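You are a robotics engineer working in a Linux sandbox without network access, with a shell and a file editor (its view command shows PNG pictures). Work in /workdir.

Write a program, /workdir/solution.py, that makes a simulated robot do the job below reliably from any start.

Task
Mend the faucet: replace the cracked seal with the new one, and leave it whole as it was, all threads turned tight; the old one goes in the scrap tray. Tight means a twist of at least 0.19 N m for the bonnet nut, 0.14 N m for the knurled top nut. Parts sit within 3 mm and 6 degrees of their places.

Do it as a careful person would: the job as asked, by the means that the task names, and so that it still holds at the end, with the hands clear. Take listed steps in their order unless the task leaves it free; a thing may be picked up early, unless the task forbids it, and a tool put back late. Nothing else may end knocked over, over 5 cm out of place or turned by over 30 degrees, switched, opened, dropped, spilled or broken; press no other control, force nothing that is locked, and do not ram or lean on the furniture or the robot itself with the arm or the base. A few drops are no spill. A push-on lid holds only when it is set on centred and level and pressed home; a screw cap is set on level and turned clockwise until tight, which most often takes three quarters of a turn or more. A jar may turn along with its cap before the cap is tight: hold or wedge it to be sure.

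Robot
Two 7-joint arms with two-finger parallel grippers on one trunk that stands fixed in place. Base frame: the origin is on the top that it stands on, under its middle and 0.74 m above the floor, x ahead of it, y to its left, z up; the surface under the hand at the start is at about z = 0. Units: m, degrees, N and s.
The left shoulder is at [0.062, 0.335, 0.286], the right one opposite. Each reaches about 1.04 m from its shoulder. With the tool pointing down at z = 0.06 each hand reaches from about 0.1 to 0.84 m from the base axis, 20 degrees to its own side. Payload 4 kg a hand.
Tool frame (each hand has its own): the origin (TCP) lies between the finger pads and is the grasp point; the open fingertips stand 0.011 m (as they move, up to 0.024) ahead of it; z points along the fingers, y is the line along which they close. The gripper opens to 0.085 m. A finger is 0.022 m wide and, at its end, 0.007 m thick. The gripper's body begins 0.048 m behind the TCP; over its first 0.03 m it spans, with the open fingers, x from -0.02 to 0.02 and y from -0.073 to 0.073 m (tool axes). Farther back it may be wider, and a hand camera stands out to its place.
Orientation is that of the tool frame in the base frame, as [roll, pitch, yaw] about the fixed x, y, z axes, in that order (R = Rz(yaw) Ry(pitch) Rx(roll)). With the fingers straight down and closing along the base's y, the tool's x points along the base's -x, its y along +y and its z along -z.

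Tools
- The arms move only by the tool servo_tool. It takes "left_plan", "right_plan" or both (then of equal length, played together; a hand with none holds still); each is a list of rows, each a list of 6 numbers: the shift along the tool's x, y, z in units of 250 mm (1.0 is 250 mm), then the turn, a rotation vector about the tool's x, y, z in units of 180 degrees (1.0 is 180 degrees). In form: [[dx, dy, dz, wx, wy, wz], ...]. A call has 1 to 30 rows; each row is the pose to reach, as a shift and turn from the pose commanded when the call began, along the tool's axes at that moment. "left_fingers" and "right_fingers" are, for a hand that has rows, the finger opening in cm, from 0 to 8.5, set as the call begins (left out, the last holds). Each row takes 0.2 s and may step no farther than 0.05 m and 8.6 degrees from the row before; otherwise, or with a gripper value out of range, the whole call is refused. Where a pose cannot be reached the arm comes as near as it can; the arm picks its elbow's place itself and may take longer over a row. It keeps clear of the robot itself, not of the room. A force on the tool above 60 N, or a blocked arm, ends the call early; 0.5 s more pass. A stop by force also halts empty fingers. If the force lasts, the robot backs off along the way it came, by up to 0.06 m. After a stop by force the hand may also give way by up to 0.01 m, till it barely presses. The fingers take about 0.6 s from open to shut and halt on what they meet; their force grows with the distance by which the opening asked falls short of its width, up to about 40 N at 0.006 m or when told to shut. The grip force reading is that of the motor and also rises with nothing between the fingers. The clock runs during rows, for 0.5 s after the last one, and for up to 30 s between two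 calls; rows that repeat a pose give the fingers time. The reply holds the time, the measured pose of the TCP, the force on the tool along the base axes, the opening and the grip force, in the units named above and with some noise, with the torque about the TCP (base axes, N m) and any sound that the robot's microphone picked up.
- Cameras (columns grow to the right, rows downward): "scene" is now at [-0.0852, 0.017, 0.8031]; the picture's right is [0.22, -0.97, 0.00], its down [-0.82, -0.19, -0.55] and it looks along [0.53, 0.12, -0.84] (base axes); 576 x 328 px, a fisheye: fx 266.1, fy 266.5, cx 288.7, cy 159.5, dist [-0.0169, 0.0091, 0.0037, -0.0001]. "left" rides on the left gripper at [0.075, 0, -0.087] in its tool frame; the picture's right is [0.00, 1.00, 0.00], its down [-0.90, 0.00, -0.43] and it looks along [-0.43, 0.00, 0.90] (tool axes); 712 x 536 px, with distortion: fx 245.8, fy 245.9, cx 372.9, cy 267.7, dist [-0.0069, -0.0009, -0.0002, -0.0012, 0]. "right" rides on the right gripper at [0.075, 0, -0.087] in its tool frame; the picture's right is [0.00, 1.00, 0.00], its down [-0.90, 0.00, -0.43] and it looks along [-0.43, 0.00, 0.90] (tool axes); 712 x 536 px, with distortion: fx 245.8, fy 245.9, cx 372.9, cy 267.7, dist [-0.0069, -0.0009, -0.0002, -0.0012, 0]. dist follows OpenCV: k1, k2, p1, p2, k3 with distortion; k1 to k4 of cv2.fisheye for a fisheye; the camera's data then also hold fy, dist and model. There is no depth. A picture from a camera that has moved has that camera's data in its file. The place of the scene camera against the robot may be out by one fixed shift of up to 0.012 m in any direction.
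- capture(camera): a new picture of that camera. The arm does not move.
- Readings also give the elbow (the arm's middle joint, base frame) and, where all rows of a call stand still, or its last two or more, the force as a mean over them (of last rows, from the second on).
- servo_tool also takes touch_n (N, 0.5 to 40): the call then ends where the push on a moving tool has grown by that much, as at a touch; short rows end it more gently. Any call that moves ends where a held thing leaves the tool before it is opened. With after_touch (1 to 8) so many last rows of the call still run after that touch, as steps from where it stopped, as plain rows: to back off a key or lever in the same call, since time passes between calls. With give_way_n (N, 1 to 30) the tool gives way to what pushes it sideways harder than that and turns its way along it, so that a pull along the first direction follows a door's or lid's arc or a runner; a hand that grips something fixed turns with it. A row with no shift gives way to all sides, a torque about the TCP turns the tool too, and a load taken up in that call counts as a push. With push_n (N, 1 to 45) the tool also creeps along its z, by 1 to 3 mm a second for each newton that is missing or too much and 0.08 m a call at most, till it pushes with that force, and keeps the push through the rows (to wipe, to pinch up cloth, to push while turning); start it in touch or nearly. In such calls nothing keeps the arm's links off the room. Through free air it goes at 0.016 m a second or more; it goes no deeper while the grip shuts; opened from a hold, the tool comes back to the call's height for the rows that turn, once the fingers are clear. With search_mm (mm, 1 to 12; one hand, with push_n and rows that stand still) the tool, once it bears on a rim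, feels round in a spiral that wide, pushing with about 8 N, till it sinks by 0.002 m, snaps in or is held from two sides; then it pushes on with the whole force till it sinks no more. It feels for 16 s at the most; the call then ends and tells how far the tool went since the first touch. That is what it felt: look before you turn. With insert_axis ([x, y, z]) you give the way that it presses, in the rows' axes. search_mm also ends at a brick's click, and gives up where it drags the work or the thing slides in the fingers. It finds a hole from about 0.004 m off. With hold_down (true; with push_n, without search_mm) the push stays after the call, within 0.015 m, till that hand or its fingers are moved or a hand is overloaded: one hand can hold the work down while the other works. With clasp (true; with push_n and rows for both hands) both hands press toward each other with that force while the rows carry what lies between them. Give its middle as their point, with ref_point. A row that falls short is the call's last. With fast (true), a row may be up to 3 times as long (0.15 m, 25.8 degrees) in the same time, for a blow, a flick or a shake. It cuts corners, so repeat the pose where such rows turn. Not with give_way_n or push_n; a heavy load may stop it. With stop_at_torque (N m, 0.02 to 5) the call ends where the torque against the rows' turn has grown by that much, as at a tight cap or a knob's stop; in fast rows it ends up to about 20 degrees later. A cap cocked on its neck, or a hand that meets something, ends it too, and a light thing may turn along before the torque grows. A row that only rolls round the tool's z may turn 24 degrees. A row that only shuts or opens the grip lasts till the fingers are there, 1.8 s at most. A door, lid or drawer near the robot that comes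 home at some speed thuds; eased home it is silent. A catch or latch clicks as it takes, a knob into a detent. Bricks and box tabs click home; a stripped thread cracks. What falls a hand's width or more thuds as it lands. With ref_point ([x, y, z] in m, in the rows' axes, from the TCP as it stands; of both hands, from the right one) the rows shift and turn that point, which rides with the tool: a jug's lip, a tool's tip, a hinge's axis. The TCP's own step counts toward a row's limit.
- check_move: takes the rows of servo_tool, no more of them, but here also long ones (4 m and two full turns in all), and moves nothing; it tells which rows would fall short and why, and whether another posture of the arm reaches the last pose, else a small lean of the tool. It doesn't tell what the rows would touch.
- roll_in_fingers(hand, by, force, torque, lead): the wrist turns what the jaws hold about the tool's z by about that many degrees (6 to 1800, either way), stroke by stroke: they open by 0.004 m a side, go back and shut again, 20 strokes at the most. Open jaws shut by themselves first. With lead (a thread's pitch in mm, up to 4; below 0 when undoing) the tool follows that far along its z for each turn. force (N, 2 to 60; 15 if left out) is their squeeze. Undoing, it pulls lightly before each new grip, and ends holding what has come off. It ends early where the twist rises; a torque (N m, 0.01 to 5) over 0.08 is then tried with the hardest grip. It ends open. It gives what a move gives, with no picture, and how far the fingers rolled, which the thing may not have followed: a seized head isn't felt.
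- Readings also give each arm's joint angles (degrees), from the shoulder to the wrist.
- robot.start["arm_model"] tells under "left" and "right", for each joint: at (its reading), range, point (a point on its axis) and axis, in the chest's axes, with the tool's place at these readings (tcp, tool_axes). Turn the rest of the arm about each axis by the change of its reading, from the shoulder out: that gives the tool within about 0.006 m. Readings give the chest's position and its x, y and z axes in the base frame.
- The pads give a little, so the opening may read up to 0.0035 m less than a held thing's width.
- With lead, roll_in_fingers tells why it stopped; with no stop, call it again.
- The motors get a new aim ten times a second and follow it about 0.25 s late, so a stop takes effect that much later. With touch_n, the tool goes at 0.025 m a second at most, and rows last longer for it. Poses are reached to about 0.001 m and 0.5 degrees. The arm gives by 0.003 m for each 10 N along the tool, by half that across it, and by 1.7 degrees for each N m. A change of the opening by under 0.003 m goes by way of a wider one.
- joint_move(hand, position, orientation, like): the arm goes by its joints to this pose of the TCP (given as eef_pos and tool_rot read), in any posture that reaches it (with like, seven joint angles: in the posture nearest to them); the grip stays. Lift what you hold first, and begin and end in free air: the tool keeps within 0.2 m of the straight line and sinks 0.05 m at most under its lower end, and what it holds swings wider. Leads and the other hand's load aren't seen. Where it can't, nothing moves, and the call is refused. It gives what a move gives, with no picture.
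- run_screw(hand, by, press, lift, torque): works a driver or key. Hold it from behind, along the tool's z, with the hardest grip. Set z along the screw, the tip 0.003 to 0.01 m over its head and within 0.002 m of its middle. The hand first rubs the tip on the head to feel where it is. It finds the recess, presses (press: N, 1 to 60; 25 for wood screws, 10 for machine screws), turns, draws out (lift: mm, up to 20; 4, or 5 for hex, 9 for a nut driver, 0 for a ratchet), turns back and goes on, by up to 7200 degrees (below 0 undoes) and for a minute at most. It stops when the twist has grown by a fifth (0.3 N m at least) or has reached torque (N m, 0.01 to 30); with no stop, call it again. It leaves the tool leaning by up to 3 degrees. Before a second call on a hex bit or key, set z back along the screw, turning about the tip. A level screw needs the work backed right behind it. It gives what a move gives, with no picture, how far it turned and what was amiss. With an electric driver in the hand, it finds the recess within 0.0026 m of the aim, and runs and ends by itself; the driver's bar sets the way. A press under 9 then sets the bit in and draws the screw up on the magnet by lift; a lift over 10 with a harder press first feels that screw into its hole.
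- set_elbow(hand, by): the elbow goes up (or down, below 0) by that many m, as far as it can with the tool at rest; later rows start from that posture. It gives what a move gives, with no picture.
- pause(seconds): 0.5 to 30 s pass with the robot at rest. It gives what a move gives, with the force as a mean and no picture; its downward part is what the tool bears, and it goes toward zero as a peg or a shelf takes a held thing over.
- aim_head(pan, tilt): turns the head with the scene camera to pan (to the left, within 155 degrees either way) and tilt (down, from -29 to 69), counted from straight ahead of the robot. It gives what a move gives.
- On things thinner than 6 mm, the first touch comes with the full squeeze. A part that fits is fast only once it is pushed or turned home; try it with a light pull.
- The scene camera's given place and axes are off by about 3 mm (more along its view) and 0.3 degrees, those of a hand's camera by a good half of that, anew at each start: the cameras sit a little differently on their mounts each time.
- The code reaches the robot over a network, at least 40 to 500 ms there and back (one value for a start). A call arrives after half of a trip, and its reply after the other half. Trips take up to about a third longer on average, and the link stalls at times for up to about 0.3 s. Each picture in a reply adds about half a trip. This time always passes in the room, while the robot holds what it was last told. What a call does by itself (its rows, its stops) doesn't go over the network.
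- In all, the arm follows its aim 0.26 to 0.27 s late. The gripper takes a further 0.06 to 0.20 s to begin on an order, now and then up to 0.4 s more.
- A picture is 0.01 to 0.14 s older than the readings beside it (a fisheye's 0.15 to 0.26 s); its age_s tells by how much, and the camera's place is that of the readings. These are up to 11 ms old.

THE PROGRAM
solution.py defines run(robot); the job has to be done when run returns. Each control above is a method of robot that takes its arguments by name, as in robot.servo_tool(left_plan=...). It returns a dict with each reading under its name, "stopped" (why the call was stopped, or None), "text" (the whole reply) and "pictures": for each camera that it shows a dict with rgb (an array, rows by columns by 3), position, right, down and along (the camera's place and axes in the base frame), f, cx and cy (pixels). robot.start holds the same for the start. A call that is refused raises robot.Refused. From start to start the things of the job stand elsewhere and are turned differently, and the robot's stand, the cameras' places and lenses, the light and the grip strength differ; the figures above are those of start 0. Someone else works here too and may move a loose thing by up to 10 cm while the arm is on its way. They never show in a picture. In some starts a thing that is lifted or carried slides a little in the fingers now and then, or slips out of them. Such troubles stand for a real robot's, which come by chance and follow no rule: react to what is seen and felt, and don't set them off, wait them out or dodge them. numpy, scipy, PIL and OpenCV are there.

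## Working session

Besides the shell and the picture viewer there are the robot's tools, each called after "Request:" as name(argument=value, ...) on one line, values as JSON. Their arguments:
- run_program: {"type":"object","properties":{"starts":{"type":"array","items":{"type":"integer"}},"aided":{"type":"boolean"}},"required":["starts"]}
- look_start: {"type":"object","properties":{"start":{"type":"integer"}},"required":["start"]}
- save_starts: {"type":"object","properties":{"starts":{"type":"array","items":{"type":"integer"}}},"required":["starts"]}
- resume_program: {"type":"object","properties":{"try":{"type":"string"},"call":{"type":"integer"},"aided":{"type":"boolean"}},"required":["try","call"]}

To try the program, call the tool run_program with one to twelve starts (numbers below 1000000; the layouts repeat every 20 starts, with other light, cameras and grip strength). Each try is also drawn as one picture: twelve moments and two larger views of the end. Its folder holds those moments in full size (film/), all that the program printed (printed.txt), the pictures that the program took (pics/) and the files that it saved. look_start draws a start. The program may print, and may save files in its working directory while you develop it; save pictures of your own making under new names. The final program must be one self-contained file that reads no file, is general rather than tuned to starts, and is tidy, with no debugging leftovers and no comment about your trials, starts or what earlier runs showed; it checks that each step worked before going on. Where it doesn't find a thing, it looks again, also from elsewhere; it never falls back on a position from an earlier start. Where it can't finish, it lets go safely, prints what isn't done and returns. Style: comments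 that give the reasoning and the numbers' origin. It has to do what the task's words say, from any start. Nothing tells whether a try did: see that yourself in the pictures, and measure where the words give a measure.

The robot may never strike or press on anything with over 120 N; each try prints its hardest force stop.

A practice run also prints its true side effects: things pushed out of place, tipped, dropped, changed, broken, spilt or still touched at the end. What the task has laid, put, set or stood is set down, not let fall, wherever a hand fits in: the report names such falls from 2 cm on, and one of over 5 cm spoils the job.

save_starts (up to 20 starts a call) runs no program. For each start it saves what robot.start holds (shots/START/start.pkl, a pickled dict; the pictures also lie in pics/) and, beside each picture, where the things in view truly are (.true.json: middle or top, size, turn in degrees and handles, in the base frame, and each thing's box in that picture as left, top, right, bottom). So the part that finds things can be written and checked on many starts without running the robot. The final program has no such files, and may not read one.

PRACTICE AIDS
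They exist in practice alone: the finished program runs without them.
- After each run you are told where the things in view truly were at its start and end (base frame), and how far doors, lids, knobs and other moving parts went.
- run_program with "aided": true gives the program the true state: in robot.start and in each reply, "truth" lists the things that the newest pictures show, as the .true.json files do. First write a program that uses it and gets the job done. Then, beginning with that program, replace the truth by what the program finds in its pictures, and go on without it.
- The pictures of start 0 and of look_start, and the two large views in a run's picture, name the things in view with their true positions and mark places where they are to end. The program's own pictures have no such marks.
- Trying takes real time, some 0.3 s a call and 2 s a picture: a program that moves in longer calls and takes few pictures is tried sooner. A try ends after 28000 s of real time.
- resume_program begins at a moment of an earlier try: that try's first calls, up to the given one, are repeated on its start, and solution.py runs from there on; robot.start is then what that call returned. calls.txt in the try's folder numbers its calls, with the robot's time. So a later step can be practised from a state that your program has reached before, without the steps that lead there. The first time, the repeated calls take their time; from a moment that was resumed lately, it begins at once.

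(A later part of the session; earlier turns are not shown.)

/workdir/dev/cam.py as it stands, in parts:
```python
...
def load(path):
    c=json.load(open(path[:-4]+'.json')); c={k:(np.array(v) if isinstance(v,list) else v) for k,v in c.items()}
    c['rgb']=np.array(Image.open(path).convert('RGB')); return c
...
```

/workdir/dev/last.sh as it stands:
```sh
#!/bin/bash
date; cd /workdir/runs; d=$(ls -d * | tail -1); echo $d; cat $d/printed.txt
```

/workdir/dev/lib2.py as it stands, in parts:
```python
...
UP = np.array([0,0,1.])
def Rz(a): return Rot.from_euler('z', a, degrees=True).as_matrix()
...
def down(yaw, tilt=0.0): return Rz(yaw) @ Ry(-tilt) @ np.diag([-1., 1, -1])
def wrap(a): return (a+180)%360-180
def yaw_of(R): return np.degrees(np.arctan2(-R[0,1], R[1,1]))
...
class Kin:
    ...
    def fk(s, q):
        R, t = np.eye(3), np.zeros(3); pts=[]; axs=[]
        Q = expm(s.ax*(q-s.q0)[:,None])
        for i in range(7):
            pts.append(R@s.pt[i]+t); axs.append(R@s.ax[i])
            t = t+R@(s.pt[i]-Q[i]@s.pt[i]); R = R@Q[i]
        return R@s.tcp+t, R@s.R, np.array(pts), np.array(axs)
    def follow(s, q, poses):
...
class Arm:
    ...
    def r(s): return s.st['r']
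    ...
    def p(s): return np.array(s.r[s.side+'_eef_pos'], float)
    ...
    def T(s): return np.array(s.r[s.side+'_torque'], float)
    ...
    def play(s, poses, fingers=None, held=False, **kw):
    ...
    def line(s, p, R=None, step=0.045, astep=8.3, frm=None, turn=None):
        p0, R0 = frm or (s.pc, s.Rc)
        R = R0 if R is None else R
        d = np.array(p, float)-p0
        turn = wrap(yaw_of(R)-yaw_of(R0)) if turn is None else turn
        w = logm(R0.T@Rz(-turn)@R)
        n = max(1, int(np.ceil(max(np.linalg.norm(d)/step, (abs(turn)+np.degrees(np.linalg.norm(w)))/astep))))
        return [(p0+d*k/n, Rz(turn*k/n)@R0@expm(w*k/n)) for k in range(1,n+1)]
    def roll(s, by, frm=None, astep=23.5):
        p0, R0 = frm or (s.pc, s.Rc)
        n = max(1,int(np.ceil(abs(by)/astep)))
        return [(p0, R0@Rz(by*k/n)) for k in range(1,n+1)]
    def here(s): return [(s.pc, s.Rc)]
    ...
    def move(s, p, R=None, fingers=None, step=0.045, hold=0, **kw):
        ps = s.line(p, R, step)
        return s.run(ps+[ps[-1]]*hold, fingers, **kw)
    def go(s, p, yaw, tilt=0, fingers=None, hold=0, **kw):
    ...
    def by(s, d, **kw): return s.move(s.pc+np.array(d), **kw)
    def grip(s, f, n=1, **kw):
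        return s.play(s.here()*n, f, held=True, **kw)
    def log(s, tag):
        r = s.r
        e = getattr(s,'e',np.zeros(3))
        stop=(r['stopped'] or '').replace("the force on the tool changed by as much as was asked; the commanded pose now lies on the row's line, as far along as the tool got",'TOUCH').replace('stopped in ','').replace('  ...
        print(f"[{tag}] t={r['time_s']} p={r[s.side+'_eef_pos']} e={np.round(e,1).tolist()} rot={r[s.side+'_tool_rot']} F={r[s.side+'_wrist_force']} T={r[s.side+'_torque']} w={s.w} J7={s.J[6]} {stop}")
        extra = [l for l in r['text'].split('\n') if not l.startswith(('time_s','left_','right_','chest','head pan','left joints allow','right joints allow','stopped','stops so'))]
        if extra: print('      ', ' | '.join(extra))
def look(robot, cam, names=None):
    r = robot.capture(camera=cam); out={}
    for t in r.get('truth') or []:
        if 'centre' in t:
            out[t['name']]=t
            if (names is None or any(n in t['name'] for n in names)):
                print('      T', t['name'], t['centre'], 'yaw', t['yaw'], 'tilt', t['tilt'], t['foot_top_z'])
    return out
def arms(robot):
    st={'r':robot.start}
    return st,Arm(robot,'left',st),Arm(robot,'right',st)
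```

```bash
cd /workdir/dev && tail -2 ../runs/010_start0/calls.txt; cat > e9.py <<'EOF'
A=np.array([0.5,0.06,0])
def run(robot):
    st,L,Rr=arms(robot)
    L.go(A+0.11*UP,120); L.move(A+0.0895*UP); L.grip(0); L.log('grip')
    for k in range(14):
        L.play(L.roll(4)*4,held=True); L.log('more')
        if k%4==3: look(robot,'left',['bonnet','spout'])
        if abs(L.T[2])>0.6: break
    look(robot,'left',['bonnet','ring','spout'])
    L.grip(6.5); L.by([0,0,0.08])
    D=np.array([0.619,0.28,0])
    L.go(D+0.17*UP,90); L.go(D+0.04*UP,90); L.move(D+0.0235*UP,touch_n=3); L.grip(0); L.log('dome')
    L.by([0,0,0.14]); L.go(A+0.16*UP,90); L.go(A+0.125*UP+[0.002,0,0],90); look(robot,'left',['dome'])
    L.move(A+0.10*UP+[0.002,0,0],touch_n=6); L.log('dome on'); look(robot,'left',['dome'])
    L.grip(6.5); L.by([0,0,0.06]); t=look(robot,'left',['dome','lever'])
    l=t['faucet lever']; a=l['yaw']-180
    H=np.array([*l['centre'][:2],0])+Rz(a)@[0,0.03,0]
    L.go(H+0.17*UP,a+90,fingers=4.5); L.go(H+0.05*UP,a+90); look(robot,'left',['lever']); L.move(H+0.0255*UP,touch_n=3); L.grip(0); L.log('lever'); look(robot,'left',['lever'])
    L.by([0,0,0.14]); L.go(A+0.165*UP,90); L.go(A+0.158*UP,90); L.log('over'); look(robot,'left',['lever'])
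    L.move(A+0.12*UP,touch_n=5); L.log('lever on'); look(robot,'left',['lever'])
    L.play(L.roll(12,astep=2),held=True,stop_at_torque=0.06); L.log('yaw+'); look(robot,'left',['lever'])
    L.play(L.roll(-24,astep=2),held=True,stop_at_torque=0.06); L.log('yaw-'); look(robot,'left',['lever'])
    L.go(L.pc,90)
    L.grip(4.5); L.by([0,0,0.05]); look(robot,'left',['lever'])
    N=np.array([0.621,0.2,0])
    L.go(N+0.17*UP,285,fingers=4.0); L.go(N+0.04*UP,285); L.move(N+0.0265*UP,touch_n=3); L.grip(0); L.log('nut')
    L.by([0,0,0.14]); L.go(A+0.17*UP,285); L.go(A+0.162*UP,285); L.log('over'); look(robot,'left',['top nut'])
    L.move(A+0.14*UP,touch_n=4); L.log('on'); look(robot,'left',['top nut'])
    z=L.p[2]
    for k in range(9):
        p0=np.array([*A[:2],z-0.0015])
        ps=L.here()+L.line(p0)
        ps+=L.roll(329, ps[-1])
        L.play(ps, 0, held=True, stop_at_torque=0.1); L.log(f'do{k}')
        if k<1 or L.r['stopped']: look(robot,'left',['top nut'])
        if L.r['stopped']: break
        z-=0.00091
        ps=L.here()+L.line(np.array([*A[:2],z]))
        ps+=L.roll(-329, ps[-1])
        L.play(ps, 3.2)
    for k in range(14):
        L.play(L.roll(4)*4,held=True); L.log('more')
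        if k%4==3: look(robot,'left',['top nut','lever'])
        if abs(L.T[2])>0.5: break
    look(robot,'left',['top nut','lever'])
    L.grip(4.5); L.by([0,0,0.07]); L.log('end')
EOF
cat lib2.py e9.py > ../solution.py
```

```text
278 573.8 s servo_tool
279 574.9 s servo_tool
```

Request:
resume_program(try="010_start0", call=279, aided=true)

```text
start 0: the program ran to its end; ended at 737 s after 87 calls; force stops 0; side effects: none; picture: runs/011_start0/film.png
truly, at the start (base frame, m): new seal middle [0.381, 0.265, 0.005], turned 137.0 degrees; swivel spout middle [0.431, 0.06, 0.055], turned -180.0 degrees; glide ring middle [0.499, 0.06, 0.059], turned -180.0 degrees; dome trim middle [0.5, 0.06, 0.094], turned -180.0 degrees; faucet lever middle [0.5, 0.03, 0.111], turned -180.0 degrees; bonnet nut middle [0.5, 0.06, 0.079], turned -180.0 degrees; knurled top nut middle [0.5, 0.06, 0.129], turned -180.0 degrees; cracked seal middle [0.5, 0.06, 0.014], turned -180.0 degrees; scrap tray top [0.77, 0.06, 0.004], turned -180.0 degrees; faucet leaflet middle [0.591, -0.294, 0.133], turned -161.0 degrees
truly, at the end (base frame, m): new seal middle [0.499, 0.06, 0.014], turned 136.0 degrees; swivel spout middle [0.432, 0.063, 0.055], turned 177.0 degrees; glide ring middle [0.5, 0.06, 0.059], turned 176.0 degrees; dome trim middle [0.5, 0.06, 0.094], turned -180.0 degrees; faucet lever middle [0.498, 0.03, 0.111], turned 176.0 degrees; bonnet nut middle [0.5, 0.06, 0.079], turned -17.0 degrees; knurled top nut middle [0.5, 0.06, 0.129], turned 12.0 degrees; cracked seal middle [0.769, 0.065, 0.009], turned -149.0 degrees; scrap tray top [0.77, 0.06, 0.004], turned -180.0 degrees; scrap tray middle [0.77, 0.06, 0.013], turned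 -180.0 degrees; faucet leaflet middle [0.591, -0.294, 0.133], turned -161.0 degrees
.02, 0.12] w=0.0238 J7=32.3 
[more] t=717.7 p=[0.5, 0.06, 0.147] e=[-0.2, 0.2, 0.2] rot=[-179.7, -0.4, -78.5] F=[0.0, -2.9, 0.2] T=[-0.06, -0.02, 0.15] w=0.0238 J7=35.5 
[more] t=719.2 p=[0.5, 0.0602, 0.147] e=[-0.2, 0.4, 0.2] rot=[-179.7, 0.0, -82.5] F=[-0.3, 0.0, 1.3] T=[0.02, -0.03, 0.21] w=0.0238 J7=38.7 
      T faucet lever [0.498, 0.03, 0.111] yaw 176.0 tilt 1 [0.102, 0.12]
      T knurled top nut [0.5, 0.06, 0.129] yaw 21.0 tilt 0 [0.12, 0.137]
[more] t=720.9 p=[0.5001, 0.0601, 0.1469] e=[-0.1, 0.3, 0.1] rot=[-179.9, -0.1, -86.5] F=[-0.9, -1.5, -0.1] T=[0.03, 0.01, 0.21] w=0.0238 J7=42.3 
[more] t=722.3 p=[0.5001, 0.0602, 0.1469] e=[-0.1, 0.4, 0.1] rot=[-180.0, -0.1, -90.6] F=[-0.9, -0.2, 1.3] T=[-0.04, -0.03, 0.21] w=0.0238 J7=45.8 
[more] t=723.8 p=[0.5001, 0.0602, 0.1469] e=[-0.1, 0.4, 0.1] rot=[-180.0, -0.1, -94.3] F=[-0.1, 0.4, 0.3] T=[-0.02, -0.06, 0.19] w=0.0238 J7=49.0 
[more] t=725.3 p=[0.5, 0.0601, 0.1469] e=[-0.2, 0.3, 0.1] rot=[-179.9, -0.1, -98.2] F=[-0.3, -0.8, -0.4] T=[0.0, 0.0, 0.23] w=0.0238 J7=52.2 
      T faucet lever [0.498, 0.03, 0.111] yaw 176.0 tilt 1 [0.102, 0.12]
      T knurled top nut [0.5, 0.06, 0.129] yaw 12.0 tilt 0 [0.12, 0.137]
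[more] t=727.0 p=[0.5, 0.0602, 0.147] e=[-0.2, 0.4, 0.2] rot=[-179.9, -0.1, -102.3] F=[-0.2, 0.3, 0.3] T=[0.04, 0.0, 0.29] w=0.0238 J7=55.7 
[more] t=728.4 p=[0.5, 0.0602, 0.147] e=[-0.2, 0.4, 0.2] rot=[-179.9, 0.0, -106.4] F=[-0.3, 0.3, 0.3] T=[0.01, 0.01, 0.31] w=0.0238 J7=59.2 
[more] t=729.9 p=[0.4999, 0.0599, 0.147] e=[-0.3, 0.1, 0.2] rot=[-179.8, -0.1, -110.1] F=[-0.9, -0.5, -0.3] T=[-0.03, -0.08, 0.37] w=0.0238 J7=62.3 
[more] t=731.4 p=[0.5001, 0.0606, 0.147] e=[-0.1, 0.8, 0.2] rot=[-179.7, -0.1, -114.0] F=[0.9, 0.8, 1.1] T=[-0.03, -0.04, 0.39] w=0.0238 J7=65.8 
      T faucet lever [0.498, 0.03, 0.111] yaw 176.0 tilt 1 [0.102, 0.12]
      T knurled top nut [0.5, 0.06, 0.129] yaw 11.0 tilt 0 [0.12, 0.137]
[more] t=733.1 p=[0.4998, 0.0598, 0.1469] e=[-0.4, -0.0, 0.1] rot=[-179.8, -0.1, -118.1] F=[-0.5, 1.0, 0.2] T=[-0.01, -0.01, 0.36] w=0.0242 J7=69.2 
[more] t=734.5 p=[0.4997, 0.0598, 0.1469] e=[-0.5, -0.0, 0.1] rot=[-179.7, -0.1, -122.3] F=[-0.3, 0.2, -0.1] T=[0.01, 0.01, 0.35] w=0.0242 J7=72.7 
      T faucet lever [0.498, 0.03, 0.111] yaw 176.0 tilt 1 [0.102, 0.12]
      T knurled top nut [0.5, 0.06, 0.129] yaw 12.0 tilt 0 [0.12, 0.137]
[end] t=736.9 p=[0.5002, 0.061, 0.2172] e=[-0.0, 1.2, 0.4] rot=[-179.6, -0.2, -122.7] F=[0.9, 0.7, -0.9] T=[-0.02, -0.02, -0.01] w=0.0446 J7=75.7
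```

```bash
/workdir/dev/last.sh | head -62; ls /workdir/runs/011*/pics | grep png | xargs
```

```text
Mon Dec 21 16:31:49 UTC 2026
011_start0
[grip] t=577.6 p=[0.5004, 0.0598, 0.0903] e=[0.3, -0.3, 0.7] rot=[179.8, 0.1, -60.2] F=[-0.9, 0.2, 0.2] T=[-0.02, 0.01, 0.01] w=0.0493 J7=21.0 
[more] t=579.0 p=[0.5004, 0.0597, 0.0902] e=[0.3, -0.4, 0.6] rot=[179.8, 0.1, -63.4] F=[-1.4, 0.0, 2.4] T=[0.03, -0.01, 0.36] w=0.0493 J7=23.5 
[more] t=580.5 p=[0.5004, 0.0597, 0.0902] e=[0.3, -0.4, 0.6] rot=[179.8, 0.1, -67.6] F=[-0.9, 0.7, 2.2] T=[-0.02, 0.01, 0.32] w=0.0493 J7=26.9 
[more] t=582.0 p=[0.5004, 0.0595, 0.0901] e=[0.3, -0.6, 0.5] rot=[179.9, 0.1, -71.0] F=[-0.8, -0.8, 2.0] T=[0.03, -0.05, 0.78] w=0.0493 J7=29.6 
      T swivel spout [0.432, 0.063, 0.055] yaw 177.0 tilt 1 [0.017, 0.092]
      T glide ring [0.5, 0.06, 0.059] yaw 175.0 tilt 0 [0.053, 0.064]
      T bonnet nut [0.5, 0.06, 0.079] yaw -17.0 tilt 0 [0.064, 0.093]
[dome] t=590.9 p=[0.6187, 0.2795, 0.0236] e=[-0.2, -0.3, 0.4] rot=[-179.8, -0.1, -90.0] F=[0.0, 0.2, -0.2] T=[0.0, 0.02, -0.01] w=0.048 J7=71.7 
      T dome trim [0.502, 0.06, 0.11] yaw 180.0 tilt 1 [0.101, 0.119]
[dome on] t=597.4 p=[0.5018, 0.0594, 0.1161] e=[-0.1, -0.5, -0.0] rot=[179.8, -0.2, -90.0] F=[0.9, -0.2, 0.9] T=[-0.04, -0.02, -0.01] w=0.048 J7=46.3 row 1: TOUCH
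      T dome trim [0.502, 0.06, 0.101] yaw 180.0 tilt 1 [0.092, 0.11]
      T dome trim [0.5, 0.06, 0.094] yaw -180.0 tilt 0 [0.086, 0.103]
      T faucet lever [0.462, 0.158, 0.008] yaw 179.0 tilt 3 [-0.003, 0.018]
      T faucet lever [0.462, 0.158, 0.008] yaw 179.0 tilt 3 [-0.003, 0.018]
[lever] t=606.0 p=[0.4625, 0.1885, 0.026] e=[0.0, 0.3, 0.3] rot=[179.9, 0.2, -90.9] F=[0.0, -0.1, -0.1] T=[-0.04, -0.03, 0.01] w=0.0231 J7=52.8 
      T faucet lever [0.462, 0.158, 0.008] yaw 179.0 tilt 3 [-0.003, 0.018]
[over] t=610.4 p=[0.5005, 0.0595, 0.1584] e=[0.5, -0.5, 0.4] rot=[-180.0, -0.4, -90.1] F=[-0.5, 0.9, -0.7] T=[0.0, -0.01, -0.02] w=0.0231 J7=46.9 
      T faucet lever [0.5, 0.029, 0.14] yaw 180.0 tilt 2 [0.13, 0.151]
[lever on] t=612.9 p=[0.5003, 0.0606, 0.1286] e=[0.3, 0.6, 0.0] rot=[-180.0, -0.3, -90.1] F=[-0.9, 3.0, 0.6] T=[0.02, -0.02, 0.0] w=0.0231 J7=46.1 row 1: TOUCH
      T faucet lever [0.5, 0.03, 0.111] yaw -180.0 tilt 2 [0.1, 0.121]
[yaw+] t=614.5 p=[0.5002, 0.0607, 0.1287] e=[0.3, 0.6, 0.0] rot=[180.0, 0.0, -94.9] F=[-0.1, 1.5, 0.0] T=[-0.04, -0.01, 0.07] w=0.0231 J7=49.9 row 4: the torque grew by the amount asked; the commanded pose is now the measured one
      T faucet lever [0.498, 0.03, 0.111] yaw 175.0 tilt 3 [0.1, 0.121]
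[yaw-] t=616.6 p=[0.5001, 0.0608, 0.1287] e=[0.3, 0.6, 0.0] rot=[179.9, -0.3, -85.1] F=[0.3, 1.0, -0.3] T=[-0.04, 0.0, -0.07] w=0.0231 J7=42.0 row 7: the torque grew by the amount asked; the commanded pose is now the measured one
      T faucet lever [0.503, 0.03, 0.111] yaw -175.0 tilt 2 [0.1, 0.121]
      T faucet lever [0.5, 0.03, 0.11] yaw -180.0 tilt 6 [0.097, 0.122]
[nut] t=630.1 p=[0.6215, 0.1999, 0.0265] e=[0.4, -0.1, -0.0] rot=[-180.0, -0.1, 105.0] F=[-0.6, -1.0, -0.6] T=[0.01, 0.01, -0.01] w=0.0239 J7=-101.2 
[over] t=634.4 p=[0.4999, 0.0602, 0.1619] e=[-0.1, 0.2, -0.1] rot=[-180.0, -0.2, 105.0] F=[0.2, 0.4, -1.0] T=[-0.01, -0.02, 0.0] w=0.0239 J7=-121.7 
      T knurled top nut [0.5, 0.061, 0.144] yaw 13.0 tilt 0 [0.136, 0.153]
[on] t=636.1 p=[0.5002, 0.0595, 0.153] e=[0.2, -0.5, 0.0] rot=[-180.0, -0.1, 105.0] F=[0.6, 0.4, 0.1] T=[-0.01, 0.0, -0.01] w=0.0239 J7=-121.5 row 1: TOUCH
      T knurled top nut [0.5, 0.06, 0.135] yaw 13.0 tilt 0 [0.126, 0.143]
[do0] t=642.3 p=[0.5005, 0.0596, 0.1519] e=[0.5, -0.4, 0.4] rot=[179.9, 0.2, 135.8] F=[-1.3, 3.6, 1.6] T=[0.12, -0.16, -0.04] w=0.0239 J7=145.7 
      T knurled top nut [0.5, 0.06, 0.134] yaw 43.0 tilt 0 [0.125, 0.142]
[do1] t=654.9 p=[0.5003, 0.0598, 0.1509] e=[0.3, -0.2, 0.3] rot=[-180.0, 0.3, 136.3] F=[0.5, 1.6, 1.1] T=[0.03, -0.05, 0.05] w=0.0236 J7=146.2 
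[do2] t=667.1 p=[0.5003, 0.0598, 0.1507] e=[0.3, -0.2, 1.0] rot=[-179.9, 0.4, 136.3] F=[1.8, -0.5, 1.9] T=[0.0, 0.0, -0.01] w=0.0237 J7=146.2 
[do3] t=679.1 p=[0.5, 0.0601, 0.1491] e=[0.0, 0.1, 0.3] rot=[179.9, 0.3, 136.0] F=[-1.0, 0.4, 1.5] T=[0.05, 0.04, 0.03] w=0.0239 J7=145.6 
[do4] t=691.1 p=[0.5001, 0.0601, 0.1488] e=[0.1, 0.1, 0.9] rot=[180.0, 0.4, 136.4] F=[1.8, 1.2, 1.4] T=[0.03, -0.04, 0.03] w=0.0236 J7=143.4 
[do5] t=703.1 p=[0.5004, 0.0599, 0.1472] e=[0.4, -0.1, 0.2] rot=[180.0, 0.4, 135.9] F=[3.0, 0.5, 0.0] T=[-0.04, -0.03, -0.02] w=0.0237 J7=146.7 
[do6] t=713.0 p=[0.5003, 0.0597, 0.147] e=[-0.2, -0.2, -0.5] rot=[-179.9, -0.2, -66.9] F=[0.4, -1.0, 0.7] T=[0.0, -0.09, -0.13] w=0.0238 J7=25.6 row 11: the torque grew by the amount asked; the commanded pose is now the measured one
      T knurled top nut [0.5, 0.06, 0.129] yaw 31.0 tilt 0 [0.12, 0.137]
[more] t=714.7 p=[0.5002, 0.0597, 0.147] e=[-0.0, -0.1, 0.2] rot=[-179.8, -0.2, -70.7] F=[-1.0, 0.0, 0.0] T=[0.0, 0.0, 0.1] w=0.0238 J7=28.9 
[more] t=716.2 p=[0.5001, 0.0597, 0.147] e=[-0.1, -0.1, 0.2] rot=[-179.8, -0.3, -74.8] F=[0.0, 0.3, 0.5] T=[0.02, 0.02, 0.12] w=0.0238 J7=32.3 
[more] t=717.7 p=[0.5, 0.06, 0.147] e=[-0.2, 0.2, 0.2] rot=[-179.7, -0.4, -78.5] F=[0.0, -2.9, 0.2] T=[-0.06, -0.02, 0.15] w=0.0238 J7=35.5 
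[more] t=719.2 p=[0.5, 0.0602, 0.147] e=[-0.2, 0.4, 0.2] rot=[-179.7, 0.0, -82.5] F=[-0.3, 0.0, 1.3] T=[0.02, -0.03, 0.21] w=0.0238 J7=38.7 
      T faucet lever [0.498, 0.03, 0.111] yaw 176.0 tilt 1 [0.102, 0.12]
      T knurled top nut [0.5, 0.06, 0.129] yaw 21.0 tilt 0 [0.12, 0.137]
[more] t=720.9 p=[0.5001, 0.0601, 0.1469] e=[-0.1, 0.3, 0.1] rot=[-179.9, -0.1, -86.5] F=[-0.9, -1.5, -0.1] T=[0.03, 0.01, 0.21] w=0.0238 J7=42.3 
[more] t=722.3 p=[0.5001, 0.0602, 0.1469] e=[-0.1, 0.4, 0.1] rot=[-180.0, -0.1, -90.6] F=[-0.9, -0.2, 1.3] T=[-0.04, -0.03, 0.21] w=0.0238 J7=45.8 
[more] t=723.8 p=[0.5001, 0.0602, 0.1469] e=[-0.1, 0.4, 0.1] rot=[-180.0, -0.1, -94.3] F=[-0.1, 0.4, 0.3] T=[-0.02, -0.06, 0.19] w=0.0238 J7=49.0 
[more] t=725.3 p=[0.5, 0.0601, 0.1469] e=[-0.2, 0.3, 0.1] rot=[-179.9, -0.1, -98.2] F=[-0.3, -0.8, -0.4] T=[0.0, 0.0, 0.23] w=0.0238 J7=52.2 
      T faucet lever [0.498, 0.03, 0.111] yaw 176.0 tilt 1 [0.102, 0.12]
      T knurled top nut [0.5, 0.06, 0.129] yaw 12.0 tilt 0 [0.12, 0.137]
[more] t=727.0 p=[0.5, 0.0602, 0.147] e=[-0.2, 0.4, 0.2] rot=[-179.9, -0.1, -102.3] F=[-0.2, 0.3, 0.3] T=[0.04, 0.0, 0.29] w=0.0238 J7=55.7 
[more] t=728.4 p=[0.5, 0.0602, 0.147] e=[-0.2, 0.4, 0.2] rot=[-179.9, 0.0, -106.4] F=[-0.3, 0.3, 0.3] T=[0.01, 0.01, 0.31] w=0.0238 J7=59.2 
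[more] t=729.9 p=[0.4999, 0.0599, 0.147] e=[-0.3, 0.1, 0.2] rot=[-179.8, -0.1, -110.1] F=[-0.9, -0.5, -0.3] T=[-0.03, -0.08, 0.37] w=0.0238 J7=62.3 
[more] t=731.4 p=[0.5001, 0.0606, 0.147] e=[-0.1, 0.8, 0.2] rot=[-179.7, -0.1, -114.0] F=[0.9, 0.8, 1.1] T=[-0.03, -0.04, 0.39] w=0.0238 J7=65.8 
      T faucet lever [0.498, 0.03, 0.111] yaw 176.0 tilt 1 [0.102, 0.12]
      T knurled top nut [0.5, 0.06, 0.129] yaw 11.0 tilt 0 [0.12, 0.137]
[more] t=733.1 p=[0.4998, 0.0598, 0.1469] e=[-0.4, -0.0, 0.1] rot=[-179.8, -0.1, -118.1] F=[-0.5, 1.0, 0.2] T=[-0.01, -0.01, 0.36] w=0.0242 J7=69.2 
[more] t=734.5 p=[0.4997, 0.0598, 0.1469] e=[-0.5, -0.0, 0.1] rot=[-179.7, -0.1, -122.3] F=[-0.3, 0.2, -0.1] T=[0.01, 0.01, 0.35] w=0.0242 J7=72.7 
      T faucet lever [0.498, 0.03, 0.111] yaw 176.0 tilt 1 [0.102, 0.12]
341_left.png 352_left.png 354_left.png 357_left.png 360_left.png 363_left.png 367_left.png 369_left.png 371_left.png 373_left.png 378_left.png 386_left.png 388_left.png 390_left.png 405_left.png 410_left.png 415_left.png 421_left.png 424_left.png
```

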